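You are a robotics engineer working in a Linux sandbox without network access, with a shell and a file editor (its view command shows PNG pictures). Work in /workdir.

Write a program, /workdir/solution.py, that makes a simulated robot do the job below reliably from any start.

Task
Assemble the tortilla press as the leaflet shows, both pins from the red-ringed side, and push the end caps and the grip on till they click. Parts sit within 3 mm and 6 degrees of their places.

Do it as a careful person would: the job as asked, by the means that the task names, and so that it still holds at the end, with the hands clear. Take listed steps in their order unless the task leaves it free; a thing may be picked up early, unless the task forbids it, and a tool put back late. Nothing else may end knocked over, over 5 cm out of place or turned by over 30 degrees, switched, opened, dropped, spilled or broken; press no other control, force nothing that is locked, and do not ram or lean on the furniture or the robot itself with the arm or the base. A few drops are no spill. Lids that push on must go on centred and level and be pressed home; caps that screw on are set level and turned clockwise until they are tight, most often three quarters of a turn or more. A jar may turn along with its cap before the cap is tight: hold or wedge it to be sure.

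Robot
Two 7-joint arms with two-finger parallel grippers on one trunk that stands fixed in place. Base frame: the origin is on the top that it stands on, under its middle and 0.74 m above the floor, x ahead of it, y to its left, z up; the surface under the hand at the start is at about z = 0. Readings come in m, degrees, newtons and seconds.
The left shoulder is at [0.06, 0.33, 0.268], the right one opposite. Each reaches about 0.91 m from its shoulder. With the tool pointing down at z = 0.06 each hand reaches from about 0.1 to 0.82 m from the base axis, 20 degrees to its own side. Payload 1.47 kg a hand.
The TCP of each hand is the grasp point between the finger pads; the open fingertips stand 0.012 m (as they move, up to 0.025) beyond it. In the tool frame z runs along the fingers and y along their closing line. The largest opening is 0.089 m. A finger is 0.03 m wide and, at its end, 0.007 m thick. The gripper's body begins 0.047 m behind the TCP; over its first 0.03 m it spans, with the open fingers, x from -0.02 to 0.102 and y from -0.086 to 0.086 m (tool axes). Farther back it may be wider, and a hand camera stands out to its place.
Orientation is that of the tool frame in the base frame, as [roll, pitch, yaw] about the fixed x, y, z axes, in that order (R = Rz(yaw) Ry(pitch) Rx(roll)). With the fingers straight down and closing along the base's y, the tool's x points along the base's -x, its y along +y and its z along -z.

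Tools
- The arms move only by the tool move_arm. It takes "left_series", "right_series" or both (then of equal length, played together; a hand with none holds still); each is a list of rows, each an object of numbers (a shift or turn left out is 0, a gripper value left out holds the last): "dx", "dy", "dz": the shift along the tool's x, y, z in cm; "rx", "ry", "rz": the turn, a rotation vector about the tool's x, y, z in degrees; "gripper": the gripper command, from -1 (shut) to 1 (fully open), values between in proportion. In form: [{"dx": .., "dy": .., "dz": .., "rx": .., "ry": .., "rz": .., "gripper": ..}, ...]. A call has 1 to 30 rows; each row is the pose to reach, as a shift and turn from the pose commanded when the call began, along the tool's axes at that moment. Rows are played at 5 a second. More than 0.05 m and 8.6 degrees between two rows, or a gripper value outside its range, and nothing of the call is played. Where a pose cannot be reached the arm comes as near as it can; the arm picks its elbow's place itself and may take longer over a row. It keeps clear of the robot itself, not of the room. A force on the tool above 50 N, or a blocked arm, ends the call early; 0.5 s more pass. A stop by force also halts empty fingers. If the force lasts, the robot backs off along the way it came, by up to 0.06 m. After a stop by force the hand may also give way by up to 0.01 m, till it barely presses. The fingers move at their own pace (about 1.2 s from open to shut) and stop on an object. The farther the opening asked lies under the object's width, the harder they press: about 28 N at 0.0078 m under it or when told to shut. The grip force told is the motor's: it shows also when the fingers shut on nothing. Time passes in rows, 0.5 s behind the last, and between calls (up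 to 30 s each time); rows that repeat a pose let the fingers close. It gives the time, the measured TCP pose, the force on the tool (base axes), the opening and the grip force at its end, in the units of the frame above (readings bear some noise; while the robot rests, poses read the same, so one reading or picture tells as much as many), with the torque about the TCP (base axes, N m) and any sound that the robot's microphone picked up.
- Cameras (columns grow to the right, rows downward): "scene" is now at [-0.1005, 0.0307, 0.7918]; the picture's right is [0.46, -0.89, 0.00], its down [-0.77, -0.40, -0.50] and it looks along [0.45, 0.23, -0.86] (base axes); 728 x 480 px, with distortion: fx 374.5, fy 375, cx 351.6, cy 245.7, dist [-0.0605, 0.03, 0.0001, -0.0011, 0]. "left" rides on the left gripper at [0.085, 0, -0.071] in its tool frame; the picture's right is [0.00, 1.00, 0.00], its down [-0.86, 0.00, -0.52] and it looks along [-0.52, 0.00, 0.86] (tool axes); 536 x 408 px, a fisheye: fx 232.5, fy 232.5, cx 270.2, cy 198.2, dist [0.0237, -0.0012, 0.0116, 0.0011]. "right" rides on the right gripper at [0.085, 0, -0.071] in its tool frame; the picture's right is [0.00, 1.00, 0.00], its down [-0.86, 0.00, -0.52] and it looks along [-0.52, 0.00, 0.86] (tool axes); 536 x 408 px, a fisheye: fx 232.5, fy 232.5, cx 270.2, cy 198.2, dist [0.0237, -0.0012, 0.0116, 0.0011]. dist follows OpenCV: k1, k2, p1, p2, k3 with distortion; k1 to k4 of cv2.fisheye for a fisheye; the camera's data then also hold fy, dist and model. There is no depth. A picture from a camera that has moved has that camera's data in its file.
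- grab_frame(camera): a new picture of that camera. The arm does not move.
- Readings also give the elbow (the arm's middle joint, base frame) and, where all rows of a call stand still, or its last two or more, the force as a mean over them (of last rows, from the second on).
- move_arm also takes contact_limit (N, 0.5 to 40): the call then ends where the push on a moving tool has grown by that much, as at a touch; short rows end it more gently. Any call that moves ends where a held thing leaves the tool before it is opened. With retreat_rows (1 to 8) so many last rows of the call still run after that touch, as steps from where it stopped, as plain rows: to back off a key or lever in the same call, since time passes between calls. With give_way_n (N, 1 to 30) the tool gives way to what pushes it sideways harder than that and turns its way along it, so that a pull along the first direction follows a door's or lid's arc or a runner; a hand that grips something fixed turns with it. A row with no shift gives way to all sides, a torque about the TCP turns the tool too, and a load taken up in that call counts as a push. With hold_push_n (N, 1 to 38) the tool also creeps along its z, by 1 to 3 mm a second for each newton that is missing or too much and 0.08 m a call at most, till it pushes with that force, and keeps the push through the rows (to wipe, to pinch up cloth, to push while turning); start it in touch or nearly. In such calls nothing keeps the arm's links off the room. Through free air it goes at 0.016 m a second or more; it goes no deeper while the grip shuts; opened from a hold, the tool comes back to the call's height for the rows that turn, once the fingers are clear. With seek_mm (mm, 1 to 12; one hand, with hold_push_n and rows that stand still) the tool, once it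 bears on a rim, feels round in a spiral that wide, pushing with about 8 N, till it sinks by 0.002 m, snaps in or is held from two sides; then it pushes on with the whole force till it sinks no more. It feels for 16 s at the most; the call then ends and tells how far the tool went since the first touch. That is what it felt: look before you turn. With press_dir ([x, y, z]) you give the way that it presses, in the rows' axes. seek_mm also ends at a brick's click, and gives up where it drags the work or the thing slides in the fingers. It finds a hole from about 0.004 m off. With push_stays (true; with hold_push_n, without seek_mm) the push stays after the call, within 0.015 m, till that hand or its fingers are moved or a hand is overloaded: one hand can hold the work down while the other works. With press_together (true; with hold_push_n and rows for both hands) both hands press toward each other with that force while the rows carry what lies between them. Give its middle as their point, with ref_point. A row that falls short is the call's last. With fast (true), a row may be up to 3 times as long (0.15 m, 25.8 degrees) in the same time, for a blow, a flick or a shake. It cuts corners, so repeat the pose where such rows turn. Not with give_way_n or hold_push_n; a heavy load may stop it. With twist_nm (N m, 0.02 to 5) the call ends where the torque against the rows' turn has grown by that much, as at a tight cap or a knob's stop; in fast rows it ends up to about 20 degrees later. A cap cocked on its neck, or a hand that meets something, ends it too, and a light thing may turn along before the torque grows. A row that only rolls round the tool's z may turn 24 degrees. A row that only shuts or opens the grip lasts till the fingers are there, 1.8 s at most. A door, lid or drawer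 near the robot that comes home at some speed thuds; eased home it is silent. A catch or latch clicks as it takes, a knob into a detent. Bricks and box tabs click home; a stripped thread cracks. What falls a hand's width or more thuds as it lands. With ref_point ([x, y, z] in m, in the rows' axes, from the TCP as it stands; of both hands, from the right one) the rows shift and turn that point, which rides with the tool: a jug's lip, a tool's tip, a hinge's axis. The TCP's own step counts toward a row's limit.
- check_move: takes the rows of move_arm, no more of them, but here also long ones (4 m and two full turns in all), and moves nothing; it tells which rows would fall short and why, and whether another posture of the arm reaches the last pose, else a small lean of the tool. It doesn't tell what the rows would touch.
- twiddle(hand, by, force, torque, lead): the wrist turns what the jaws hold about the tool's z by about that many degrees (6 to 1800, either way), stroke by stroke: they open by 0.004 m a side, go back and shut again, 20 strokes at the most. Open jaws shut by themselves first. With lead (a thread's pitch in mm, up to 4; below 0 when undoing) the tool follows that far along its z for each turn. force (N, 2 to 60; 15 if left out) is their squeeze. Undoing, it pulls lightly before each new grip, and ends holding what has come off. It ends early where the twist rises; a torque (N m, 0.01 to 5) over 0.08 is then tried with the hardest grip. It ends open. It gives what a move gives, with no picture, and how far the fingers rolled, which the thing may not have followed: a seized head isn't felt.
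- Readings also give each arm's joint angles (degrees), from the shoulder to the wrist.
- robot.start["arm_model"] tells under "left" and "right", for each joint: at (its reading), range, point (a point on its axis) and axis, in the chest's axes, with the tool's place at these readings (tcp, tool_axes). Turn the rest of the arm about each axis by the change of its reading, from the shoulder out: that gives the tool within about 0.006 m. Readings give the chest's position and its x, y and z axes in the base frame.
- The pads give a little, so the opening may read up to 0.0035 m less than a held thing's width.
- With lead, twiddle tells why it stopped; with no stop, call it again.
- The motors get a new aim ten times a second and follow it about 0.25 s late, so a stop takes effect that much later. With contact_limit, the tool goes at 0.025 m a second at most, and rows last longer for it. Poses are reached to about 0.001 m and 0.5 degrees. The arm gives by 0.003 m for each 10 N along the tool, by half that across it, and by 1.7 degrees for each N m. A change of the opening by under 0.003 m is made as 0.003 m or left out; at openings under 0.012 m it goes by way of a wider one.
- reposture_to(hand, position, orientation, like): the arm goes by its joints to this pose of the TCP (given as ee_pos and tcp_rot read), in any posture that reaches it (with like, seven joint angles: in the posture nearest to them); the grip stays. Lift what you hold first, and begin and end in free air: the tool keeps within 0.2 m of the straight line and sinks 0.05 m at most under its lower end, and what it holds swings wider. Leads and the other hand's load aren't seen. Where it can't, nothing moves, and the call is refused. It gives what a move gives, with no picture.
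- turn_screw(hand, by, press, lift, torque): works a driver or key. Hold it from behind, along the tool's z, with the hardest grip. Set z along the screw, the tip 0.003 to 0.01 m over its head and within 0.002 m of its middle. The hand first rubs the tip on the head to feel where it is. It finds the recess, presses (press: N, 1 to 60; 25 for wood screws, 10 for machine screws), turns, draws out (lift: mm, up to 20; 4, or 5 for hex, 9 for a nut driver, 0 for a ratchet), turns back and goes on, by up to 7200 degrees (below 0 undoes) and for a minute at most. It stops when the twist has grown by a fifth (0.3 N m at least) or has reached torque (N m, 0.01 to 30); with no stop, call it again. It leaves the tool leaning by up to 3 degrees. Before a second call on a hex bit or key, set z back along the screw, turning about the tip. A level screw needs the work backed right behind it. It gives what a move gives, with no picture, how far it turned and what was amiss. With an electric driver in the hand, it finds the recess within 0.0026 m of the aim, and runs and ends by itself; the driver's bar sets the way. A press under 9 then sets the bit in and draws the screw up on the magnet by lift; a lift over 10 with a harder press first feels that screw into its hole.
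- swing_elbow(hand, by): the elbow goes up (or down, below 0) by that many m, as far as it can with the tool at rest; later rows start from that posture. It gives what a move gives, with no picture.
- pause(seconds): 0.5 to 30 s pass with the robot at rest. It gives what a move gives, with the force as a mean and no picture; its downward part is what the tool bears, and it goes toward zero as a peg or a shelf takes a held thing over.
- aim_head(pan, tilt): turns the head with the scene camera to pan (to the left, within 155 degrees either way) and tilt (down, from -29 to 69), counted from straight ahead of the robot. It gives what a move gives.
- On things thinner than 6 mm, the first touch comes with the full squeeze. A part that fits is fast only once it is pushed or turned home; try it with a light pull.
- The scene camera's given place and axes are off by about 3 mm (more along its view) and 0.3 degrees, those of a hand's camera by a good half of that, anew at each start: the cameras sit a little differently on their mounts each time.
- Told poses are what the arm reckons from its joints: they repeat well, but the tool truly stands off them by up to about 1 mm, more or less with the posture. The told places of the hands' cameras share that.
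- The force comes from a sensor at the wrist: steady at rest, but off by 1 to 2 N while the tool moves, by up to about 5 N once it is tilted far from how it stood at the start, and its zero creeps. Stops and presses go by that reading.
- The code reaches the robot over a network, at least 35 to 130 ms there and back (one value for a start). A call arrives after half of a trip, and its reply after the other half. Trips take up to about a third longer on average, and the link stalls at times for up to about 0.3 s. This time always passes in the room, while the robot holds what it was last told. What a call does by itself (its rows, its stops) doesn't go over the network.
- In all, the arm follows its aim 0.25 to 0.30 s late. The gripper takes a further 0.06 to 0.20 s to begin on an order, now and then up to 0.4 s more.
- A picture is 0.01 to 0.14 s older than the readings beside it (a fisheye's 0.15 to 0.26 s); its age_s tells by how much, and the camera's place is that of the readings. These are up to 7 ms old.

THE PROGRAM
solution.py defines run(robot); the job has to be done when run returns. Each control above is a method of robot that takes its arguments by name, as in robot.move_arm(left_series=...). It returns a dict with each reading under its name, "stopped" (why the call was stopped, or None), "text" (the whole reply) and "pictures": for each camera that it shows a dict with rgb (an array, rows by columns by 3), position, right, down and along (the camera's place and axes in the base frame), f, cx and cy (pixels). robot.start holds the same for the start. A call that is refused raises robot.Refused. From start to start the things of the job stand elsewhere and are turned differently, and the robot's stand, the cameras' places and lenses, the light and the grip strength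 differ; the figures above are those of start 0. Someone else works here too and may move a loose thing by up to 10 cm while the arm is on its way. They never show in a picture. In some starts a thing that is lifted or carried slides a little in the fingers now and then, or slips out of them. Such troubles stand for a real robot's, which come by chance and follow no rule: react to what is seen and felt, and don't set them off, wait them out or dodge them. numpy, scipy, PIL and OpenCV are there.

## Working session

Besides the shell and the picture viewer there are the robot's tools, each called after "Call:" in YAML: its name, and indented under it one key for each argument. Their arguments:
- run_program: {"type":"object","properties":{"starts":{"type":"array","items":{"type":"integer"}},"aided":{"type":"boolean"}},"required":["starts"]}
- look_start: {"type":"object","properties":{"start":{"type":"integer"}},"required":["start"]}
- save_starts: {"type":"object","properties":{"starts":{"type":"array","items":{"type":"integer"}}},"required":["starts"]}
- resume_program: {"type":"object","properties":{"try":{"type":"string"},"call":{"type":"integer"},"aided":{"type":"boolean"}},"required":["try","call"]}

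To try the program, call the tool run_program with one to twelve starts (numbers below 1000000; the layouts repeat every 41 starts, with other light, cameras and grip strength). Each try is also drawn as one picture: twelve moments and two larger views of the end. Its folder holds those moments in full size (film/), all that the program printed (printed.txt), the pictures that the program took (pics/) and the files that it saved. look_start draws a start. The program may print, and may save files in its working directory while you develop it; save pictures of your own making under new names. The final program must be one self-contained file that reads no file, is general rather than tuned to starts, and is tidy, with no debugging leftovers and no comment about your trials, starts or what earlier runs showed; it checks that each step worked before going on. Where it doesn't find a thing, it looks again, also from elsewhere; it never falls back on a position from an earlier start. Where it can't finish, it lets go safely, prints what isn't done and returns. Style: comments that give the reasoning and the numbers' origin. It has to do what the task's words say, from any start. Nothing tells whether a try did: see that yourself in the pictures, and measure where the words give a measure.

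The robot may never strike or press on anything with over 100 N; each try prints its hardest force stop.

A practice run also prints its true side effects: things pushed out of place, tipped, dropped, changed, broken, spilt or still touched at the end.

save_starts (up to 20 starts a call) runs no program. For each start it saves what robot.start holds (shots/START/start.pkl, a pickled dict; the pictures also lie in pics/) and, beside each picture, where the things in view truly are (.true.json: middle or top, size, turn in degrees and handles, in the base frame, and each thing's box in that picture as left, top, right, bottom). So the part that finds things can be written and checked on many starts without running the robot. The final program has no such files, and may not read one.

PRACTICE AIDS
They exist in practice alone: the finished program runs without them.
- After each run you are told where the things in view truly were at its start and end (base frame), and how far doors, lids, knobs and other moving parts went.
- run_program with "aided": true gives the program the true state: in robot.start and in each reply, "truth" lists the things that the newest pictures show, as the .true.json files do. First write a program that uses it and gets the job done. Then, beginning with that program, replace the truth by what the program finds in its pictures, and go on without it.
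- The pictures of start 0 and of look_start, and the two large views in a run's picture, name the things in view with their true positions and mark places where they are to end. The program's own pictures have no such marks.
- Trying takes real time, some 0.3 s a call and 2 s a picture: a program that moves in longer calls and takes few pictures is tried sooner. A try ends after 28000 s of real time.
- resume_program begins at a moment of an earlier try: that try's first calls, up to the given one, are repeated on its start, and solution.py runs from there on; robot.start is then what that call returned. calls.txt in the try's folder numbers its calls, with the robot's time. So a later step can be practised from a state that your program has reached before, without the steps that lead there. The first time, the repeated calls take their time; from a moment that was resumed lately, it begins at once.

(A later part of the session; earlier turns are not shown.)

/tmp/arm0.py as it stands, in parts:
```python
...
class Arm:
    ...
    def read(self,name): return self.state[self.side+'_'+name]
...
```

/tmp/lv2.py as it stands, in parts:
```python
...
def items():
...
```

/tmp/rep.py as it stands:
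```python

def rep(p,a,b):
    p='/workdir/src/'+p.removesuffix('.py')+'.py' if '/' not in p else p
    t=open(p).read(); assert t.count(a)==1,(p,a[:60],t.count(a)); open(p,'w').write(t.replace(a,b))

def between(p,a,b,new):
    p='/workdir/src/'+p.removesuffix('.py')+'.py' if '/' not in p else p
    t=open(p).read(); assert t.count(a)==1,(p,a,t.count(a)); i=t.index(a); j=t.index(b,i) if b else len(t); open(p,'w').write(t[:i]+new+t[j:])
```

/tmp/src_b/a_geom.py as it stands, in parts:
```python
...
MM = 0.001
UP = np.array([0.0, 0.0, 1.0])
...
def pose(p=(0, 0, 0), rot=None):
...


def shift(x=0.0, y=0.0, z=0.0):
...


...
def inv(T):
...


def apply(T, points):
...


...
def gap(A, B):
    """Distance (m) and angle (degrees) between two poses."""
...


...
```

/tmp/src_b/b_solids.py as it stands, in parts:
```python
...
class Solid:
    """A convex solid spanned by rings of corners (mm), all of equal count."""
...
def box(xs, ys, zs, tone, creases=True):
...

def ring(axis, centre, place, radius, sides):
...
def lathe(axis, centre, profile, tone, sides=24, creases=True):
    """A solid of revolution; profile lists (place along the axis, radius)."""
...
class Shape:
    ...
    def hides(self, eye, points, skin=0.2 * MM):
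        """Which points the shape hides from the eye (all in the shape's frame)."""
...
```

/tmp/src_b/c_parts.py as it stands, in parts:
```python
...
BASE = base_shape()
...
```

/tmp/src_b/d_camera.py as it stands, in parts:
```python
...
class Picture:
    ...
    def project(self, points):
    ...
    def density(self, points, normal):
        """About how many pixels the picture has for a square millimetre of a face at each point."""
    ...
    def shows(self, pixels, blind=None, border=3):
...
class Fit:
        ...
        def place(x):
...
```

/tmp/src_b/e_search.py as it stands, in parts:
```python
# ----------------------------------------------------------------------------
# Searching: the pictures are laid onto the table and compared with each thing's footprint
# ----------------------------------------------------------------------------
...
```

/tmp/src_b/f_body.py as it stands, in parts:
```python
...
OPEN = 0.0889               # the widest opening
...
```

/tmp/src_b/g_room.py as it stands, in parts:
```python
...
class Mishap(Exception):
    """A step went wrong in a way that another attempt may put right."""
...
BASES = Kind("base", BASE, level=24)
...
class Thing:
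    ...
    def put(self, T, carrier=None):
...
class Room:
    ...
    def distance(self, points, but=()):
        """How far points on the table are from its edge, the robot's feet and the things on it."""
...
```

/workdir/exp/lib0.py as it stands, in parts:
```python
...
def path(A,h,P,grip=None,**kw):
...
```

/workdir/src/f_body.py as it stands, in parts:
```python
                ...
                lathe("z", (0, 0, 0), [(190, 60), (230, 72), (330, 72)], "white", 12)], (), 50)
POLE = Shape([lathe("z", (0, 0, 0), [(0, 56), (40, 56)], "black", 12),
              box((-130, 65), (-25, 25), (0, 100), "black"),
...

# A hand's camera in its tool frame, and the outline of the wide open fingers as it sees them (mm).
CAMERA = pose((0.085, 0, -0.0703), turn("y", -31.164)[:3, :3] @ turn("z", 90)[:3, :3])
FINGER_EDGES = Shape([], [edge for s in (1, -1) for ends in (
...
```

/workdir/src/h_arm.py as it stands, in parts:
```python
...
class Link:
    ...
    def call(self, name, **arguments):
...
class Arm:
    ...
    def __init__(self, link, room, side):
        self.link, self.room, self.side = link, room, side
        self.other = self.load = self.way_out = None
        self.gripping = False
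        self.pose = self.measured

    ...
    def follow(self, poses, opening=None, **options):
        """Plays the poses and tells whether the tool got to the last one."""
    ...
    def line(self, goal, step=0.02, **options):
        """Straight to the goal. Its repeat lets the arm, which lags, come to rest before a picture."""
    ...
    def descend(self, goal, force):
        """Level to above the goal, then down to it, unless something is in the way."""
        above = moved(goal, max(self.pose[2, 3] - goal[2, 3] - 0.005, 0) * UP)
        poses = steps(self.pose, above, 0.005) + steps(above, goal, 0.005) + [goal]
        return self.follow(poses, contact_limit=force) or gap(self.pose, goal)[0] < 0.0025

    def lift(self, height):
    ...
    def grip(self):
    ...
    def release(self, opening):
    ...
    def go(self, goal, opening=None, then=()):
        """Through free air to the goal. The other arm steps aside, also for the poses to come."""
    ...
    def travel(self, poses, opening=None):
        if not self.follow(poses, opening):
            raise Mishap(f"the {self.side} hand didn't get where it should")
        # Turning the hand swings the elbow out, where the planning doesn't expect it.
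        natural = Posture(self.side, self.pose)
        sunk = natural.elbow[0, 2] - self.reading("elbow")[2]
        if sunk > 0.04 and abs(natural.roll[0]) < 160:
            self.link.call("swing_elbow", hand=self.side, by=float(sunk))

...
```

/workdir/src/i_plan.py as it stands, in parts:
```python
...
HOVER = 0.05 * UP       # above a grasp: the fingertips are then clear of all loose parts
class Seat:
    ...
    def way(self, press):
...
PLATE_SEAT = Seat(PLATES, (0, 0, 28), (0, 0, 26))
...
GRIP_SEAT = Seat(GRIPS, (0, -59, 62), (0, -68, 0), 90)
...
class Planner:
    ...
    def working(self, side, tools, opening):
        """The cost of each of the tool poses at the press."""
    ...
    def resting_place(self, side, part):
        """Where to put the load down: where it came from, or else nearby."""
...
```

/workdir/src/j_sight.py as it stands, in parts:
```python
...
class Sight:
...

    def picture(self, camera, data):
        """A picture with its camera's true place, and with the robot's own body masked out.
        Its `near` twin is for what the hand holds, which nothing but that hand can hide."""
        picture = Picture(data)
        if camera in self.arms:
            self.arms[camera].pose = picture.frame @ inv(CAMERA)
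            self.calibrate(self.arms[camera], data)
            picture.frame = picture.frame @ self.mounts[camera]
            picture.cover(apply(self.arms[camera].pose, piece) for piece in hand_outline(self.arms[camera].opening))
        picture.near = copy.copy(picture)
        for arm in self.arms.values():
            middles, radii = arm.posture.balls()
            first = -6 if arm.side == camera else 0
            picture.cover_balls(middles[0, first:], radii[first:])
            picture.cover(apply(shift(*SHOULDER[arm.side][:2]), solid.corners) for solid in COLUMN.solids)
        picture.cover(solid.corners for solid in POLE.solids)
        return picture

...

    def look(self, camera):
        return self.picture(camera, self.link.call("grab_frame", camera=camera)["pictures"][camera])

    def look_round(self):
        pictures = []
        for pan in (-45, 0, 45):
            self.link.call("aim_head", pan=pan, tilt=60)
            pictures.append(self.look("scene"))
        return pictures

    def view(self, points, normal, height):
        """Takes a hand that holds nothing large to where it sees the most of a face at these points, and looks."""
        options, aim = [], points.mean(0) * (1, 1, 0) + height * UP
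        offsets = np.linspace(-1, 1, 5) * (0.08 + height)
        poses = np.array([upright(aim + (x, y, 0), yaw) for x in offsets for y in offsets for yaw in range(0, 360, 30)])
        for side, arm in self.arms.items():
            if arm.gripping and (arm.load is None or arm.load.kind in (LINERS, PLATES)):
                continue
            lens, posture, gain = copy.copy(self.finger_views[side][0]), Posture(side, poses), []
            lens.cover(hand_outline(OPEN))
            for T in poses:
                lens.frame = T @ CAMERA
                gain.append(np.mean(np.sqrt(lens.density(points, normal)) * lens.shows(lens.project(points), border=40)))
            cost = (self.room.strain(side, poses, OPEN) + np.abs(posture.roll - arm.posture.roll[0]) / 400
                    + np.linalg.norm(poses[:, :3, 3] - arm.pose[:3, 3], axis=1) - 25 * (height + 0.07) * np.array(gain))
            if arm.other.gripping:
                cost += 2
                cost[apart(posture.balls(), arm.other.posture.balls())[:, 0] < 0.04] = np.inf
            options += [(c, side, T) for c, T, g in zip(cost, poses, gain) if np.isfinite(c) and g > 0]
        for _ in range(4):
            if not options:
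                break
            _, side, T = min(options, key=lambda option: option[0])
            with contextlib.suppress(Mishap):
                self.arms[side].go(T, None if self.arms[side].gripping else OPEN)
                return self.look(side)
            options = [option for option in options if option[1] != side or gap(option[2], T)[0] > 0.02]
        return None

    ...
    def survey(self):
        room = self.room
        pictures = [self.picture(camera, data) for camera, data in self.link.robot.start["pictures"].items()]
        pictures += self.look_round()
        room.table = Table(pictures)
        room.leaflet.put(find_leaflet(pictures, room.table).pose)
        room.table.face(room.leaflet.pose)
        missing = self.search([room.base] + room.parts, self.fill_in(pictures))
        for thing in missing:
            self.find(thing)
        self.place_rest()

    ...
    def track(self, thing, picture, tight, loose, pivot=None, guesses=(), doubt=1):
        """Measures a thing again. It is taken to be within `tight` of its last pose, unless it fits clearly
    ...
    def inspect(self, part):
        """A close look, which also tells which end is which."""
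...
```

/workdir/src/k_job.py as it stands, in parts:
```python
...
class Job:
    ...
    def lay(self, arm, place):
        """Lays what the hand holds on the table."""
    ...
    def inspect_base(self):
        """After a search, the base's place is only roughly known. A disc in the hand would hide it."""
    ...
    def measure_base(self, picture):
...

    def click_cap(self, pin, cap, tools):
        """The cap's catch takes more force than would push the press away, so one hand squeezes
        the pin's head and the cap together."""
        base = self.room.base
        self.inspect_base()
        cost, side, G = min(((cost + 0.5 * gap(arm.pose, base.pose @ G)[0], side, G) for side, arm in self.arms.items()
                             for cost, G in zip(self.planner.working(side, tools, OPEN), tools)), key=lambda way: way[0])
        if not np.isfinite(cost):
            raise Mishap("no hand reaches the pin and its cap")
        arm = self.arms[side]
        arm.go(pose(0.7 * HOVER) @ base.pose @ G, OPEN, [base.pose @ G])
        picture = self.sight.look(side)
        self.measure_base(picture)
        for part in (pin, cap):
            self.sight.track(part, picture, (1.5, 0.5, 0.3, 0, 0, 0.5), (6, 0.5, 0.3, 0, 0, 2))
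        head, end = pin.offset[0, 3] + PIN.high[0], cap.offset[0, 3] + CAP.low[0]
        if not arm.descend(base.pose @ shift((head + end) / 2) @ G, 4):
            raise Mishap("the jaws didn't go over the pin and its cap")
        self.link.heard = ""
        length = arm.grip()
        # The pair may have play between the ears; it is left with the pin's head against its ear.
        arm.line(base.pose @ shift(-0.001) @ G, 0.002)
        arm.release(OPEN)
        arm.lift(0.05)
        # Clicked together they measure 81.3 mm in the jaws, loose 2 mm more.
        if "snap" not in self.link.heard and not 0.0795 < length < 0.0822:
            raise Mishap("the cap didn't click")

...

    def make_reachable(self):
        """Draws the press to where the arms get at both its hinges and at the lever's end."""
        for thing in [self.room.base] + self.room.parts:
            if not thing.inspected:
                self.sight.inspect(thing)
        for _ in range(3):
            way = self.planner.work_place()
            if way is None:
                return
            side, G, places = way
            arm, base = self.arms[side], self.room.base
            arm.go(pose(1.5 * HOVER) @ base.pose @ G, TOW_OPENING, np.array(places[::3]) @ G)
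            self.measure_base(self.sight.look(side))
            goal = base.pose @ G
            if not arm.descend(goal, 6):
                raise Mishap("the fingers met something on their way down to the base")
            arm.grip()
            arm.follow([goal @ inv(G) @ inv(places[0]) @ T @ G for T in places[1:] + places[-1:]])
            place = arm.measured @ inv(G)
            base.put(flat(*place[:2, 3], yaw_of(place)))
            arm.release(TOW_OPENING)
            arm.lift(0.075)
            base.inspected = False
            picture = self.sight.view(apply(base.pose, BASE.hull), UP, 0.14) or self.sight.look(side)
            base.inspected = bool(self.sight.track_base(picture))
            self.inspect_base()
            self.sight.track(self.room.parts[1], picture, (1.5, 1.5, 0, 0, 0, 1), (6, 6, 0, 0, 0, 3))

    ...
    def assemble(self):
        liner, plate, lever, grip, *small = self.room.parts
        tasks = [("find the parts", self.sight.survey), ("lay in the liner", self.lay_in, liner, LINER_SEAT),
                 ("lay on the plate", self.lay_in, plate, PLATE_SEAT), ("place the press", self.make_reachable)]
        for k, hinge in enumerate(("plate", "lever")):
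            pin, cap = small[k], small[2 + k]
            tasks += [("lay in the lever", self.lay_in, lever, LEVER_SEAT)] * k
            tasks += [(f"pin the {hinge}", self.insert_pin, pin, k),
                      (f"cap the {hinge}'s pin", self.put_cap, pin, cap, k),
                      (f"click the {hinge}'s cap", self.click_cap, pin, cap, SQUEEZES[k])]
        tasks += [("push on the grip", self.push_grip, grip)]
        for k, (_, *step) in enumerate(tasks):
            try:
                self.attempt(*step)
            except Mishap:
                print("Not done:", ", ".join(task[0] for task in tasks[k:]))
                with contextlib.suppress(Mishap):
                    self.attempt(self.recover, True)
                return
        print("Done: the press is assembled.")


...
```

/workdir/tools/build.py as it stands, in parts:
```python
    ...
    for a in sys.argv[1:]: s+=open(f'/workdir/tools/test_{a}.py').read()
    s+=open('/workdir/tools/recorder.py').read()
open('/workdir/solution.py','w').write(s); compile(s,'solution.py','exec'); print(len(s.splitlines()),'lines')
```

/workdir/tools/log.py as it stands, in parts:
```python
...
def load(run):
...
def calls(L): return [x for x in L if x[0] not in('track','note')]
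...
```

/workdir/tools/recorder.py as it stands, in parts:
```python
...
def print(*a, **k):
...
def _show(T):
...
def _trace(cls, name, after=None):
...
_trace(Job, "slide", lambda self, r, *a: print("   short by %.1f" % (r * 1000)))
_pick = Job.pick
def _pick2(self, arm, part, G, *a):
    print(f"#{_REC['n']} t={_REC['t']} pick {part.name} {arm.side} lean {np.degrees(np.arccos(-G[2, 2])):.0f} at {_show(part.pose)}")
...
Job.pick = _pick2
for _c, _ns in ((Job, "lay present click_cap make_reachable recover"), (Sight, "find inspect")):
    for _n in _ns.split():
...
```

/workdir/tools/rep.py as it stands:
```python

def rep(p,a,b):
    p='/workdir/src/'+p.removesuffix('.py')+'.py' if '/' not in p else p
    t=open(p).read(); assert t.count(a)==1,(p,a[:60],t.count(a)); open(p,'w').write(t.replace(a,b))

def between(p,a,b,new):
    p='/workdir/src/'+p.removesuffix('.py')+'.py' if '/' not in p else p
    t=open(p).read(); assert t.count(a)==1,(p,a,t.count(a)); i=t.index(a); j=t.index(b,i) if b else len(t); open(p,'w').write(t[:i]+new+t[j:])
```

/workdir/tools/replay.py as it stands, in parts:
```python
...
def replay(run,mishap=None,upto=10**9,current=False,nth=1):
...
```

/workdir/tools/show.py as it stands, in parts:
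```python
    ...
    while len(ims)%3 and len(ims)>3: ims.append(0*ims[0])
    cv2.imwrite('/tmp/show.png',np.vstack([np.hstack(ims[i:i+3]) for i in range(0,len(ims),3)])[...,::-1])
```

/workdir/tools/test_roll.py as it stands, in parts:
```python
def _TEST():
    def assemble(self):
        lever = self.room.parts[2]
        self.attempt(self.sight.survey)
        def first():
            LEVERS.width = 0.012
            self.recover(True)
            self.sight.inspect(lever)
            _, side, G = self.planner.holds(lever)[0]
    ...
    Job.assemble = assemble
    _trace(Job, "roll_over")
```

```bash
cd /workdir; export OMP_NUM_THREADS=1 OPENBLAS_NUM_THREADS=1; python3 - <<'E'
exec(open('/workdir/tools/rep.py').read())
rep('h_arm','''        self.other = self.load = self.way_out = None
''','''        # The other arm; what this one holds; where its last slide began; where it last met something unforeseen.
        self.other = self.load = self.way_out = self.met = None
''')
rep('h_arm','''        return self.follow(poses, contact_limit=force) or gap(self.pose, goal)[0] < 0.0025
''','''        if self.follow(poses, contact_limit=force) or gap(self.pose, goal)[0] < 0.0025:
            return True
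        self.met = self.pose[:3, 3]
        return False
''')
rep('h_arm','''        if not self.follow(poses, opening):
            raise Mishap(f"the {self.side} hand didn't get where it should")
''','''        arrived = self.follow(poses, opening)
        # In free air the sensor shows up to 5 N of error, and the plate's 5 N of weight.
        if self.link.readings["stopped"] or self.push > (13 if self.load else 8):
            self.met = self.pose[:3, 3]
            raise Mishap(f"the {self.side} hand met something on its way")
        if not arrived:
            raise Mishap(f"the {self.side} hand didn't get where it should")
''')
rep('k_job','''        for arm in self.arms.values():
            if arm.load and lay_down:
                self.lay(arm, self.planner.resting_place(arm.side, arm.load))
''','''        for arm in self.arms.values():
            if arm.met is not None:
                spot, arm.met = arm.met, None
                self.sight.review(spot)
            if arm.load and lay_down:
                self.lay(arm, self.planner.resting_place(arm.side, arm.load))
''')
open('/workdir/src/j_sight.py','a').write('''
    def review(self, spot):
        """Where a hand has met something, the things within its girth and a move's 10 cm are in doubt."""
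        for thing in [self.room.base] + self.room.parts:
            if thing.carrier is None and thing.offset is not None:
                if thing.shape.distance(apply(inv(thing.pose), spot[None]), 0)[0] < 0.18:
                    thing.inspected = False
                    if thing.kind is not BASES:
                        self.inspect(thing)
''')
between('k_job','''        cost, side, G = min(((cost + 0.5 * gap(arm.pose''','''        for part in (pin, cap):
            self.sight.track(part''','''        arm, G = self.worker(tools, OPEN)
        arm.go(pose(0.7 * HOVER) @ base.pose @ G, OPEN, [base.pose @ G])
        picture = self.sight.look(arm.side)
        self.measure_base(picture)
''')
rep('k_job','''    def click_cap(self''','''    def worker(self, tools, opening):
        """The arm and the one of these tool poses at the press that suit each other best."""
        ways = [(cost + 0.5 * gap(arm.pose, self.room.base.pose @ G)[0], arm, G) for arm in self.arms.values()
                for cost, G in zip(self.planner.working(arm.side, tools, opening), tools)]
        cost, arm, G = min(ways, key=lambda way: way[0])
        if not np.isfinite(cost):
            raise Mishap("no hand reaches its place at the press")
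        return arm, G

    def click_cap(self''')
rep('k_job','''    def make_reachable(self):''','''    def askew(self, part, seat, picture):
        """How far a hinged part's middle lies to the side of its place."""
        if not self.sight.track(part, picture, (1.5, 1.5, 0.5, 0, 0, 1), (6, 3, 1, 0, 0, 5)):
            raise Mishap(f"the {part.name} doesn't show in its place")
        return abs(apply(part.offset, part.kind.middle)[0] - apply(seat.pose, part.kind.middle)[0])

    def true_up(self, *hinged):
        """Plate and lever have some degrees of play on their pins. The finished press is looked over, and a
        part that is off by over half of the 3 mm allowed is gripped and drawn straight."""
        base = self.room.base
        for _ in range(4):
            self.inspect_base()
            picture = self.sight.view(apply(base.pose, BASE.hull), UP, 0.15)
            if picture is None:
                raise Mishap("no hand gets a view of the press")
            self.measure_base(picture)
            off, part, seat = max(((self.askew(*pair, picture), *pair) for pair in hinged), key=lambda item: item[0])
            if off < 1.6 * MM:
                return
            arm, G = self.worker([seat.pose @ G for G in part.kind.grasps], part.kind.opening)
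            arm.go(pose(HOVER) @ base.pose @ G, part.kind.opening, [base.pose @ G])
            picture = self.sight.look(arm.side)
            self.measure_base(picture)
            self.askew(part, seat, picture)
            start = part.pose @ inv(seat.pose) @ G
            if not arm.descend(start, 6):
                raise Mishap(f"the fingers met something on their way down to the {part.name}")
            arm.grip()
            # Only the swing is undone: along the press, the pin holds the part.
            along = apply(inv(base.pose), start[:3, 3])[1] - G[1, 3]
            arm.line(base.pose @ shift(0, along) @ G, 0.002)
            arm.release(part.kind.opening)
            part.put(base.pose @ seat.pose, base)
            arm.lift(0.06)
        raise Mishap("the plate or the lever doesn't stay straight")

    def make_reachable(self):''')
rep('k_job','''        tasks += [("push on the grip", self.push_grip, grip)]
''','''        tasks += [("push on the grip", self.push_grip, grip),
                  ("true up the plate and the lever", self.true_up, (plate, PLATE_SEAT), (grip, GRIP_SEAT))]
''')
t=open('/workdir/tools/recorder.py').read()
t=t.replace('''_pick = Job.pick
''','''_trace(Job, "askew", lambda self, r, *a: print("   askew", a[0].name, "%.1f" % (r * 1000), _show(inv(a[1].pose) @ a[0].offset)))
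_pick = Job.pick
''').replace('"lay present click_cap make_reachable recover"','"lay present click_cap make_reachable recover true_up roll_over"').replace('"find inspect"','"find inspect review"')
open('/workdir/tools/recorder.py','w').write(t)
E
sed -i 's/^    _trace(Job, "roll_over")$//' tools/test_roll.py
cut -c1-200 runs/023_start39/trace.txt | sed -n '/pick grip/,$p'; cut -c1-200 runs/023_start33/trace.txt | sed -n '1,/pick liner/p' | head -60
```

```text
#196 t=375.4 pick grip left lean 12 at (396.5 682.1 11.0 | 0.0 0.0 10.3)
   #198 track grip True 1.00/1.00/1.00 n=86 d=(1.3 0.4 0.0 | 0.0 0.0 0.0)
   #199 t=382.4 l lim=6 F=[-0.1, -0.4, -0.1] w=0.0356 
#202 t=386.0 present left
   swing {'hand': 'left', 'by': 0.087102898963831} [62.1, -32.6, 21.9, 164.4, 0.9, 50.9, 111.2]
   #206 track grip held True 0.99/0.99/1.00 n=73 d=(-0.5 0.3 0.3 | -0.0 0.0 0.2)
   #206 track base True 0.92/0.92/0.92 n=151 d=(-1.0 0.2 0.1 | 0.0 0.0 -0.1)
   #206 track lever True 0.55/0.56/0.60 n=90 d=(-0.5 -2.3 0.0 | 0.0 0.0 0.3)
   #207 t=398.1 l lim=5 F=[0.1, -0.1, -0.7] w=0.0229 
   #208 track grip held True 1.00/1.00/1.00 n=73 d=(-0.2 0.0 0.0 | -0.0 -0.1 0.0)
   #208 track base True 0.87/0.88/0.88 n=179 d=(-0.0 -0.1 0.1 | 0.0 0.0 -0.1)
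   #208 track lever True 0.45/0.44/0.46 n=78 d=(0.1 0.1 0.0 | 0.0 0.0 0.0)
   #209 t=399.8 l lim=5 F=[-0.1, -0.2, -0.6] w=0.0229 
   #211 track base True 0.79/0.80/0.80 n=213 d=(0.4 0.1 -0.1 | 0.0 0.0 -0.2)
   #212 t=409.5 r lim=6 F=[-0.5, 0.2, 0.2] w=0.0348 
   #215 track grip held True 1.00/1.00/1.00 n=73 d=(-0.1 -0.0 -0.0 | -0.0 -0.1 -0.0)
   #215 track base True 0.89/0.89/0.89 n=183 d=(-0.1 -0.2 0.1 | 0.0 0.0 0.2)
   #215 track lever True 0.52/0.51/0.53 n=78 d=(0.1 -0.0 0.0 | 0.0 0.0 -0.0)
   #216 t=413.5 l lim=5 F=[-0.3, 0.0, -0.3] w=0.0229 
   #217 t=415.5 l lim=8 F=[0.0, -0.4, -0.3] w=0.0229 
   short by 43.9
   #218 t=418.5 l lim=10 F=[-0.2, -0.1, -1.0] w=0.0229 
   short by 5.1
   #219 t=420.3 l lim=28 F=[-20.1, -11.4, -0.4] w=0.0229 heard=snap
   short by -6.7
Done: the press is assembled.
END calls=224 t=427.4 cpu=46
   #6 search base(292.2 257.1 0.0 | 0.0 0.0 -80.7); liner(283.8 54.3 0.0 | 0.0 0.0 -176.8); plate(119.9 483.5 0.0 | 0.0 0.0 -91.9); lever(502.7 529.1 8.0 | 0.0 0.0 -89.4); grip(278.6 697.3 11.0 | 0.0 
#6 t=5.6 find cap
   #16 search cap MISSING
   #33 search cap MISSING
Mishap: the cap is nowhere to be seen
#33 t=61.7 recover 
   #39 search base(292.2 256.9 0.0 | 0.0 0.0 -80.7); liner(285.0 47.3 0.0 | 0.0 0.0 -176.5); plate(119.8 484.0 0.0 | 0.0 0.0 -91.9); lever(502.4 528.9 8.0 | 0.0 0.0 -89.5); grip(278.6 697.7 11.0 | 0.0
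#39 t=68.8 find pin
   #41 t=86.6 l lim=None F=[0.3, 0.2, -0.4] w=0.0888 left hand out of reach, approached as far as the arm can=row 16 (row 16: the arm is stretched; short by 0.003 m and 1.0 degrees)
   swing {'hand': 'right', 'by': 0.059633531983949495} [98.0, -14.2, -51.0, 131.0, -13.2, 59.0, -125.1]
   #44 search pin(365.6 -170.3 19.5 | 0.0 0.0 -112.8)
#44 t=90.5 find pin
   #46 search pin(308.1 -155.1 19.5 | 0.0 0.0 -110.5)
#46 t=92.8 recover 
#46 t=92.8 inspect base
   #49 search base(291.4 257.0 0.0 | 0.0 0.0 -80.7)
   #49 track base True 0.79/0.79/0.79/0.79/0.39 n=445 d=(-0.0 0.0 0.2 | 0.0 0.0 -0.0)
#49 t=100.8 pick liner left lean 0 at (285.0 47.3 0.0 | 0.0 0.0 -176.5)
```

```bash
cd /workdir; export OMP_NUM_THREADS=1 OPENBLAS_NUM_THREADS=1; cat > /tmp/c.py <<'E'
import sys; sys.path.insert(0,'/workdir/tools')
from replay import *
ns,job,fr=replay('23:33','nowhere')
C=calls(load('23:33'))
P=np.array([0.094,0.016,0.01]); tiles=[]
for i,(n,kw,r) in enumerate(C[:40]):
    for cam,d in (r.get('pictures') or {}).items():
        if n not in('start','grab_frame'): continue
        p=ns['Picture'](d); u=p.project(P[None])[0]
        if 0<u[0]<d['rgb'].shape[1] and 0<u[1]<d['rgb'].shape[0] and (P-p.frame[:3,3])@p.frame[:3,2]>0:
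            im=cv2.getRectSubPix(np.ascontiguousarray(d['rgb']),(80,80),tuple(map(float,u))); im=cv2.resize(im,None,fx=3,fy=3,interpolation=cv2.INTER_CUBIC)
            cv2.putText(im,f'{i} {cam}',(3,14),0,0.5,(255,255,0)); tiles.append(im)
while len(tiles)%5: tiles.append(0*tiles[0])
cv2.imwrite('/tmp/show.png',np.vstack([np.hstack(tiles[k:k+5]) for k in range(0,len(tiles),5)])[...,::-1])
print([ (t.name,t.pose[:2,3]) for t in job.room.things])
E
python3 /tmp/c.py; sed -n 1,111p src/e_search.py
```

```text
stopped at call 33 the cap is nowhere to be seen
[('leaflet', array([0.566, 0.233])), ('base', array([0.292, 0.257])), ('liner', array([0.284, 0.054])), ('plate', array([0.12 , 0.483])), ('lever', array([0.503, 0.529])), ('grip', array([0.279, 0.697])), ('pin', array([ 0.359, -0.175])), ('pin', array([ 0.302, -0.16 ])), ('cap', array([ 0.203, -0.156]))]


# ----------------------------------------------------------------------------
# Searching: the pictures are laid onto the table and compared with each thing's footprint
# ----------------------------------------------------------------------------

NOT_WOOD, RED, BLACK = range(3)


class Plan:
    """What the pictures show of a level plane, seen from above. `frame` is its middle."""

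    def __init__(self, pictures, frame, half, cell=3 * MM, screens=()):
        self.frame, self.cell = frame, cell
        x, y = np.meshgrid(*(np.arange(-int(h / cell), int(h / cell) + 1) * cell for h in half))
        self.points = apply(frame, np.stack([x, y, 0 * x], -1))
        total, weights = np.zeros(x.shape + (3,), np.float32), np.zeros(x.shape, np.float32)
        bodies = [apply(T, solid.corners) for shape, T in screens for solid in shape.solids]
        for picture in pictures:
            pixels = picture.project(self.points)
            # The picture that has the most pixels for a spot decides it almost alone.
            weight = picture.density(self.points, UP) ** 3 * picture.shows(pixels, picture.covered(bodies))
            total += weight[..., None] * picture.sample(picture.colours, pixels)
            weights += weight
        self.seen, self.density = weights > 0, np.cbrt(weights)
        self.colours = total / np.maximum(weights, 1e-30)[..., None]

    def footprint(self, shape, T, size, tone=None):
        """The cells that a shape at T covers, in a square round the plan's origin."""
        mask = np.zeros((2 * size + 1,) * 2, np.uint8)
        for solid in shape.solids:
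            if tone in (None, solid.tone):
                corners = apply(T, solid.corners)[:, :2] / self.cell + size
                cv2.fillConvexPoly(mask, cv2.convexHull(np.round(16 * corners).astype(np.int32)), 1, shift=4)
        return mask

    def matches(self, shape, middle, channel, allowed, count, step):
        """The likeliest places of a shape's middle: where its colour fills its footprint and not the fringe
        around it. Gives (score, x, y, yaws), with the better yaws first."""
        size = int(np.linalg.norm(shape.corners - middle, axis=1).max() / self.cell) + 6
        yaws, scores = np.arange(0, 360, step), []
        for yaw in yaws:
            inside = self.footprint(shape, turn("z", yaw) @ pose(-middle), size, "red" if channel == RED else None)
            fringe = cv2.dilate(inside, np.ones((9, 9), np.uint8)) - cv2.dilate(inside, np.ones((3, 3), np.uint8))
            kernel = (inside / inside.sum() - fringe / fringe.sum()).astype(np.float32)
            scores.append(cv2.filter2D(self.colours[..., channel], -1, kernel, borderType=cv2.BORDER_CONSTANT))
        scores = np.array(scores)
        best, found = np.where(allowed, scores.max(0), -1), []
        for _ in range(count):
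            row, column = np.unravel_index(best.argmax(), best.shape)
            by_yaw = scores[:, row, column]
            peaks = np.flatnonzero((by_yaw >= np.roll(by_yaw, 1)) & (by_yaw >= np.roll(by_yaw, -1)))
            found.append((float(best[row, column]), *self.points[row, column, :2],
                          yaws[peaks[np.argsort(-by_yaw[peaks])]] + yaw_of(self.frame)))
            apart = max(0.02, 0.5 * (shape.high - shape.low)[:2].min())
            best[np.linalg.norm(self.points - self.points[row, column], axis=-1) < apart] = -1
        return found


def best_run(values):
    """The stretch of values with the largest sum."""
    sums = np.r_[0, np.cumsum(values)]
    end = np.argmax(sums - np.minimum.accumulate(sums))
    return slice(np.argmin(sums[:end + 1]), end)


class Table:
    """The top: the rectangle that holds the most wood and the least of anything else."""

    def __init__(self, pictures):
        plan = Plan(pictures, shift(0.3, 0, 0), (1.2, 1.2), 6 * MM)
        # Things on the table hide much of it, so what isn't wood counts for less.
        votes = np.where(plan.seen, np.where(plan.colours[..., NOT_WOOD] < 0.3, 1.0, -0.25), -0.01)
        middle, most = len(votes) // 2, -np.inf
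        for angle in range(90):
            turned = cv2.warpAffine(votes, cv2.getRotationMatrix2D((middle, middle), angle, 1), votes.shape,
                                    borderValue=-1)
            rows = slice(middle - 40, middle + 40)
            for _ in range(3):
                columns = best_run(turned[rows].sum(0))
                rows = best_run(turned[:, columns].sum(1))
            if turned[rows, columns].sum() > most:
                most = turned[rows, columns].sum()
                ends = (np.array([[columns.start, rows.start], [columns.stop, rows.stop]]) - middle - 0.5) * plan.cell
                self.frame = plan.frame @ turn("z", angle) @ shift(*ends.mean(0))
                self.half = (ends[1] - ends[0]) / 2

    def inside(self, points):
        """How far the points are from the nearest edge (below 0 beyond it)."""
        return np.min(self.half - np.abs(apply(inv(self.frame), points)[..., :2]), -1)

    def face(self, leaflet):
        """Turns the frame's y to the wall, which is behind the leaflet."""
        quarters = round(wrap(yaw_of(leaflet) - yaw_of(self.frame)) / 90)
        self.frame, self.half = self.frame @ turn("z", 90 * quarters), np.roll(self.half, quarters)

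    def from_wall(self, points):
        return self.half[1] - apply(inv(self.frame), points)[..., 1]


def find_leaflet(pictures, table):
    """Its lower edge is the only long straight border of the wood inside the table."""
    plan = Plan(pictures, table.frame, table.half, 5 * MM)
    strip, fits = Shape([box((-210, 210), (-25, 25), (0, 1), "white")], (), 500), []
    for score, x, y, yaws in plan.matches(strip, 0 * UP, NOT_WOOD, table.inside(plan.points) > 0.09, 4, 3):
        for yaw in (yaws[0], yaws[0] + 180):
            T = flat(x, y, yaw) @ shift(0, 0.069, 0)
            if T[:2, 1] @ (x, y) > 0:
                fits.append(Fit(LEAFLET, T, pictures, (20, 20, 0, 0, 0, 5), 16))
                fits[-1].score *= score
    return max(fits, key=lambda fit: fit.score)
```

View /tmp/show.png

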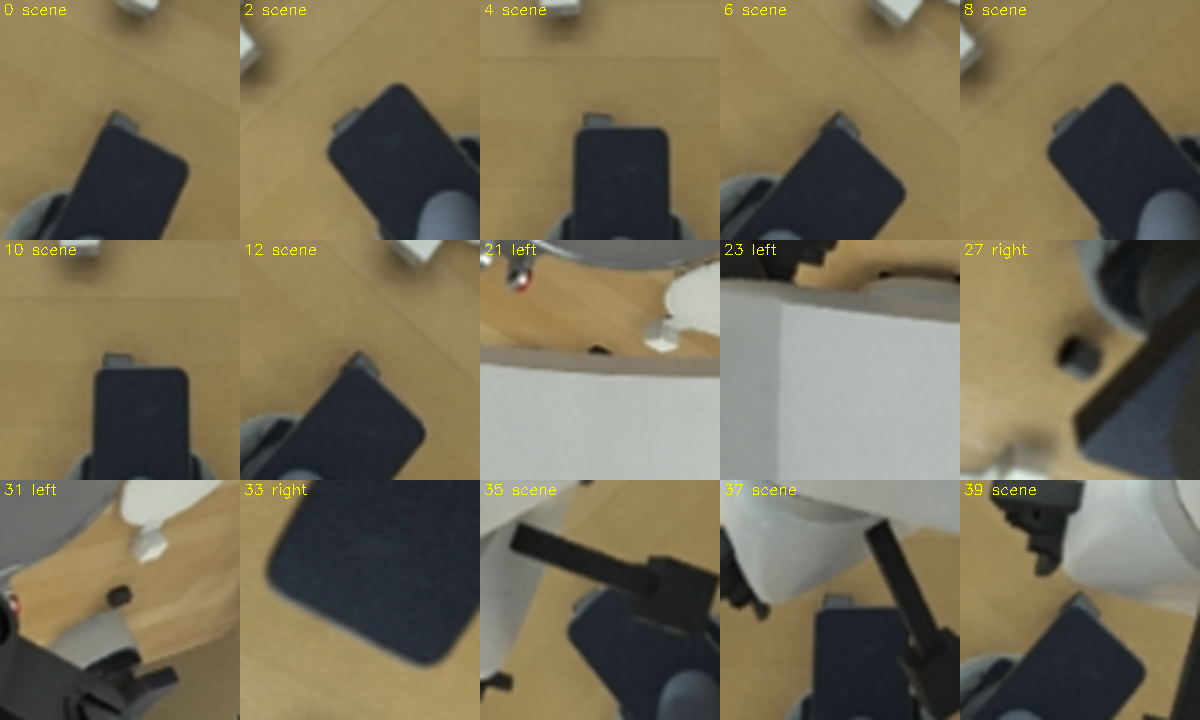

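```bash
cd /workdir; export OMP_NUM_THREADS=1 OPENBLAS_NUM_THREADS=1; cat > /tmp/c.py <<'E'
import sys; sys.path.insert(0,'/workdir/tools')
from replay import *
ns={'__name__':'sol'}; exec(''.join(open(f).read() for f in sorted(glob.glob('/workdir/src/*.py'))),ns)
C=calls(load('23:33')); tiles=[]
for i,cam in ((27,'right'),(33,'right'),(31,'left'),(4,'scene')):
    d=C[i][2]['pictures'][cam]; p=ns['Picture'](d); print(i,p.frame[:3,3])
    u=p.project(np.array([[0.02,0,0.04]]))[0]; S=3; W=200
    im=cv2.getRectSubPix(np.ascontiguousarray(d['rgb']),(W,W),tuple(map(float,u))); im=cv2.resize(im,None,fx=S,fy=S,interpolation=cv2.INTER_CUBIC)
    im=(255*(im/255.)**0.6).astype(np.uint8)
    for s in ns['POLE'].solids[:2]:
        q=(p.project(s.corners)-u+W/2)*S
        cv2.polylines(im,[cv2.convexHull(q.astype(np.int32))],True,(255,0,0))
    tiles.append(im)
cv2.imwrite('/tmp/show.png',np.vstack([np.hstack(tiles[k:k+2]) for k in (0,2)])[...,::-1])
E
python3 /tmp/c.py; cut -c1-160 runs/023_start33/trace.txt | grep -n "cap" | head -24
```

```text
27 [-0.0758 -0.1754  0.2703]
33 [ 0.0094 -0.0302  0.27  ]
31 [0.6171 0.579  0.2694]
4 [-9.350e-02 -1.000e-04  7.914e-01]
2:#6 t=5.6 find cap
3:   #16 search cap MISSING
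4:   #33 search cap MISSING
5:Mishap: the cap is nowhere to be seen
62:#97 t=194.7 inspect cap
63:   #99 search cap MISSING
64:#99 t=198.0 find cap
65:   #101 search cap MISSING
66:   #117 search cap(94.6 5.9 9.7 | 0.0 3.0 -92.5)
67:   #119 search cap(94.7 23.5 9.7 | 0.0 3.0 85.4)
70:#123 t=231.2 inspect cap
71:   #125 search cap(195.4 -141.1 9.7 | 0.0 3.0 112.1)
113:#176 t=336.5 pick cap left lean 12 at (93.5 6.8 9.7 | 0.0 3.0 -94.7)
114:   #179 track cap True 0.99/1.00/1.00 n=37 d=(-0.6 2.3 -0.0 | -0.0 0.0 0.3)
117:   #185 track cap held True 1.00/1.00/1.00 n=19 d=(-0.0 0.1 -0.5 | 0.0 0.0 0.0)
120:#188 t=362.3 pick cap right lean 0 at (178.6 3.4 9.7 | 0.0 3.0 135.0)
121:   #191 track cap True 0.99/0.99/0.99 n=38 d=(1.0 0.4 0.1 | 0.0 0.0 -0.0)
124:   #198 track cap held True 0.97/0.98/1.00 n=24 d=(0.0 -0.0 -0.4 | 0.0 0.1 -0.0)
127:   #200 track cap held True 0.98/0.99/0.99 n=21 d=(-0.1 -0.0 -0.2 | -0.0 0.0 -0.0)
134:   #206 track cap True 0.96/0.96/0.96 n=26 d=(0.7 0.1 -0.1 | 0.0 0.0 0.0)
135:   seated cap True (0.7 0.1 -0.1 | 0.0 0.0 0.0)
136:#206 t=393.9 click_cap pin cap
139:   #208 track cap True 1.00/1.00/1.00 n=29 d=(0.2 -0.4 0.1 | 0.0 0.0 0.0)
176:#249 t=467.9 pick cap left lean 0 at (201.9 -157.1 9.7 | -0.0 3.0 -67.8)
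```

View /tmp/show.png

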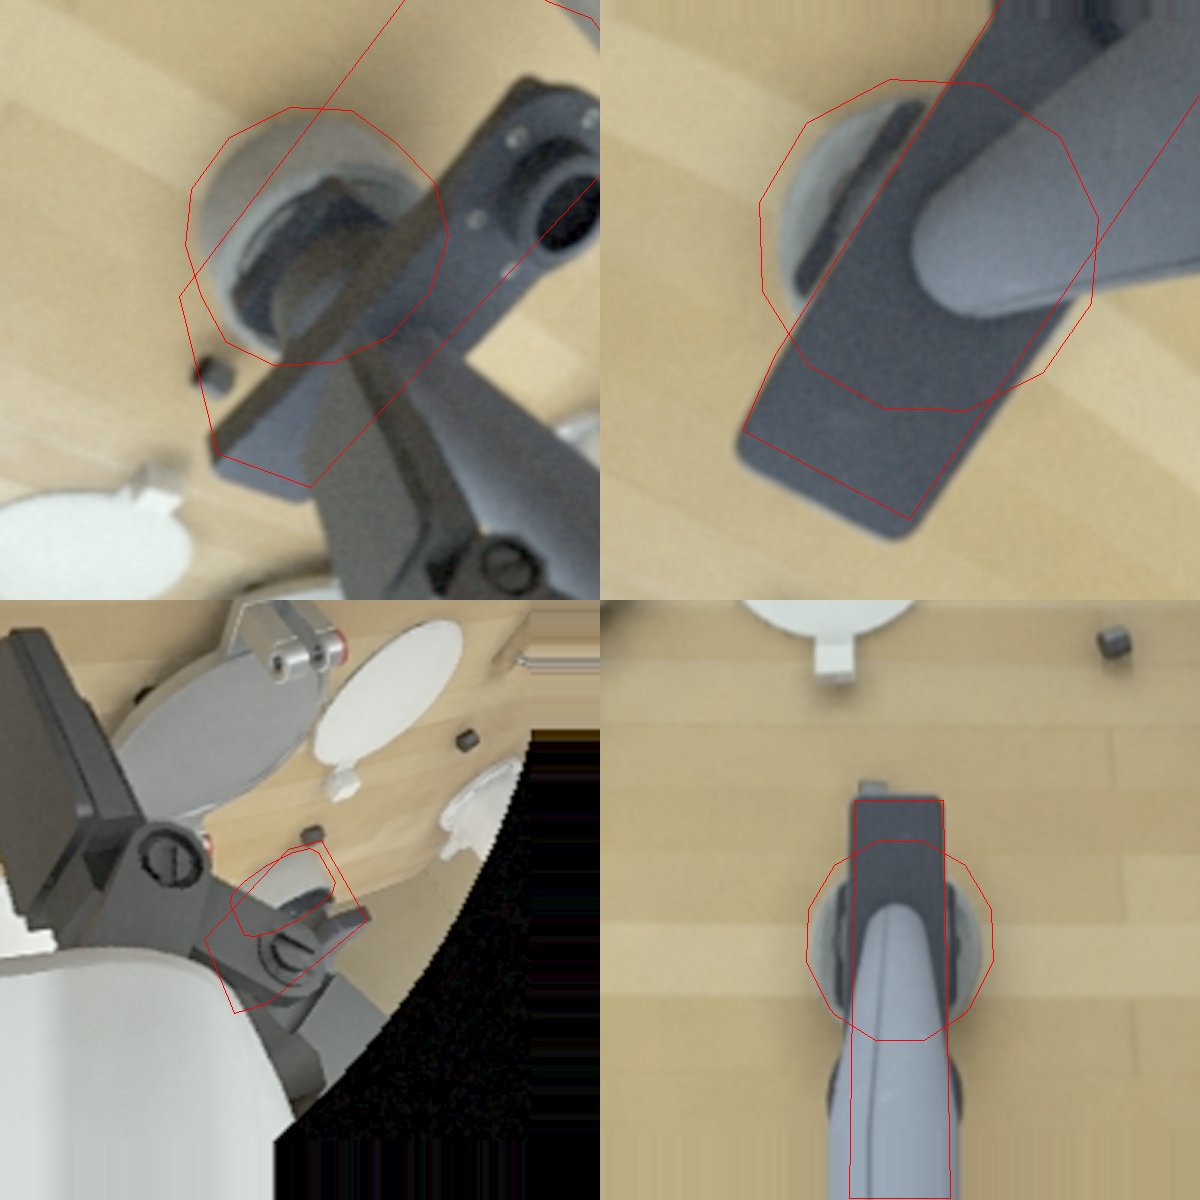

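```bash
cd /workdir; export OMP_NUM_THREADS=1 OPENBLAS_NUM_THREADS=1; python3 - <<'E'
exec(open('/workdir/tools/rep.py').read())
between('f_body','POLE = Shape(','\n# A hand\'s camera','''# The head's pole leans back from a round foot and passes through a flat bracket.
POLE = Shape([lathe("z", (0, 0, 0), [(0, 54), (50, 50), (60, 36), (90, 30)], "black", 12),
              box((-110, 67), (-26, 26), (90, 107), "black"),
              Solid([ring("z", (x, 0, 0), z, 30, 12) for x, z in ((-10, 90), (-150, 700))], "black")], (), 50)
''')
rep('j_sight','''        pictures = [self.picture(camera, data) for camera, data in self.link.robot.start["pictures"].items()]
        pictures += self.look_round()
''','''        pictures = [self.look(side) for side in self.arms] + self.look_round()
''')
rep('j_sight','''                gain.append(np.mean(np.sqrt(lens.density(points, normal)) * lens.shows(lens.project(points), border=40)))
''','''                shown = lens.shows(lens.project(points), border=40) & ~POLE.hides(lens.frame[:3, 3], points)
                gain.append(np.mean(np.sqrt(lens.density(points, normal)) * shown))
''')
between('j_sight','    def picture(self, camera, data):','        if camera in self.arms:','''    def look(self, camera):
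        """A picture with its camera's true place, and with the robot's own body masked out.
        Its `near` twin is for what the hand holds, which nothing but that hand can hide."""
        data = self.link.call("grab_frame", camera=camera)["pictures"][camera]
        picture = Picture(data)
''')
between('j_sight','''    def look(self, camera):
        return''','    def look_round','')
E
sed -i 's/s.solids\[:2\]/s.solids/; s/ns\[.POLE.\].solids\[:2\]/ns["POLE"].solids/' /tmp/c.py; python3 /tmp/c.py; grep -n "def lathe" -A16 src/b_solids.py; grep -n "\.picture(" src/* tools/*.py | head
```

```text
27 [-0.0758 -0.1754  0.2703]
33 [ 0.0094 -0.0302  0.27  ]
31 [0.6171 0.579  0.2694]
4 [-9.350e-02 -1.000e-04  7.914e-01]
48:def lathe(axis, centre, profile, tone, sides=24, creases=True):
49-    """A solid of revolution; profile lists (place along the axis, radius)."""
50-    return Solid([ring(axis, centre, s, r, sides) for s, r in profile], tone, creases)
51-
52-
53-def mark(points, normal, closed=False):
54-    """Edges along points (mm) on a face with that normal: a recess, a hole's mouth."""
55-    points, normal = np.asarray(points, float) * MM, unit(normal)
56-    return [(a, b, normal, normal, True) for a, b in zip(points if closed else points[:-1], np.roll(points, -1, 0))]
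57-
58-
59-class Shape:
60-    def __init__(self, solids, marks=(), spacing=1.5):
61-        self.solids = solids
62-        rows = []
63-        for k, edges in enumerate([solid.edges for solid in solids] + [marks]):
64-            for a, b, m, n, crease in edges:
```

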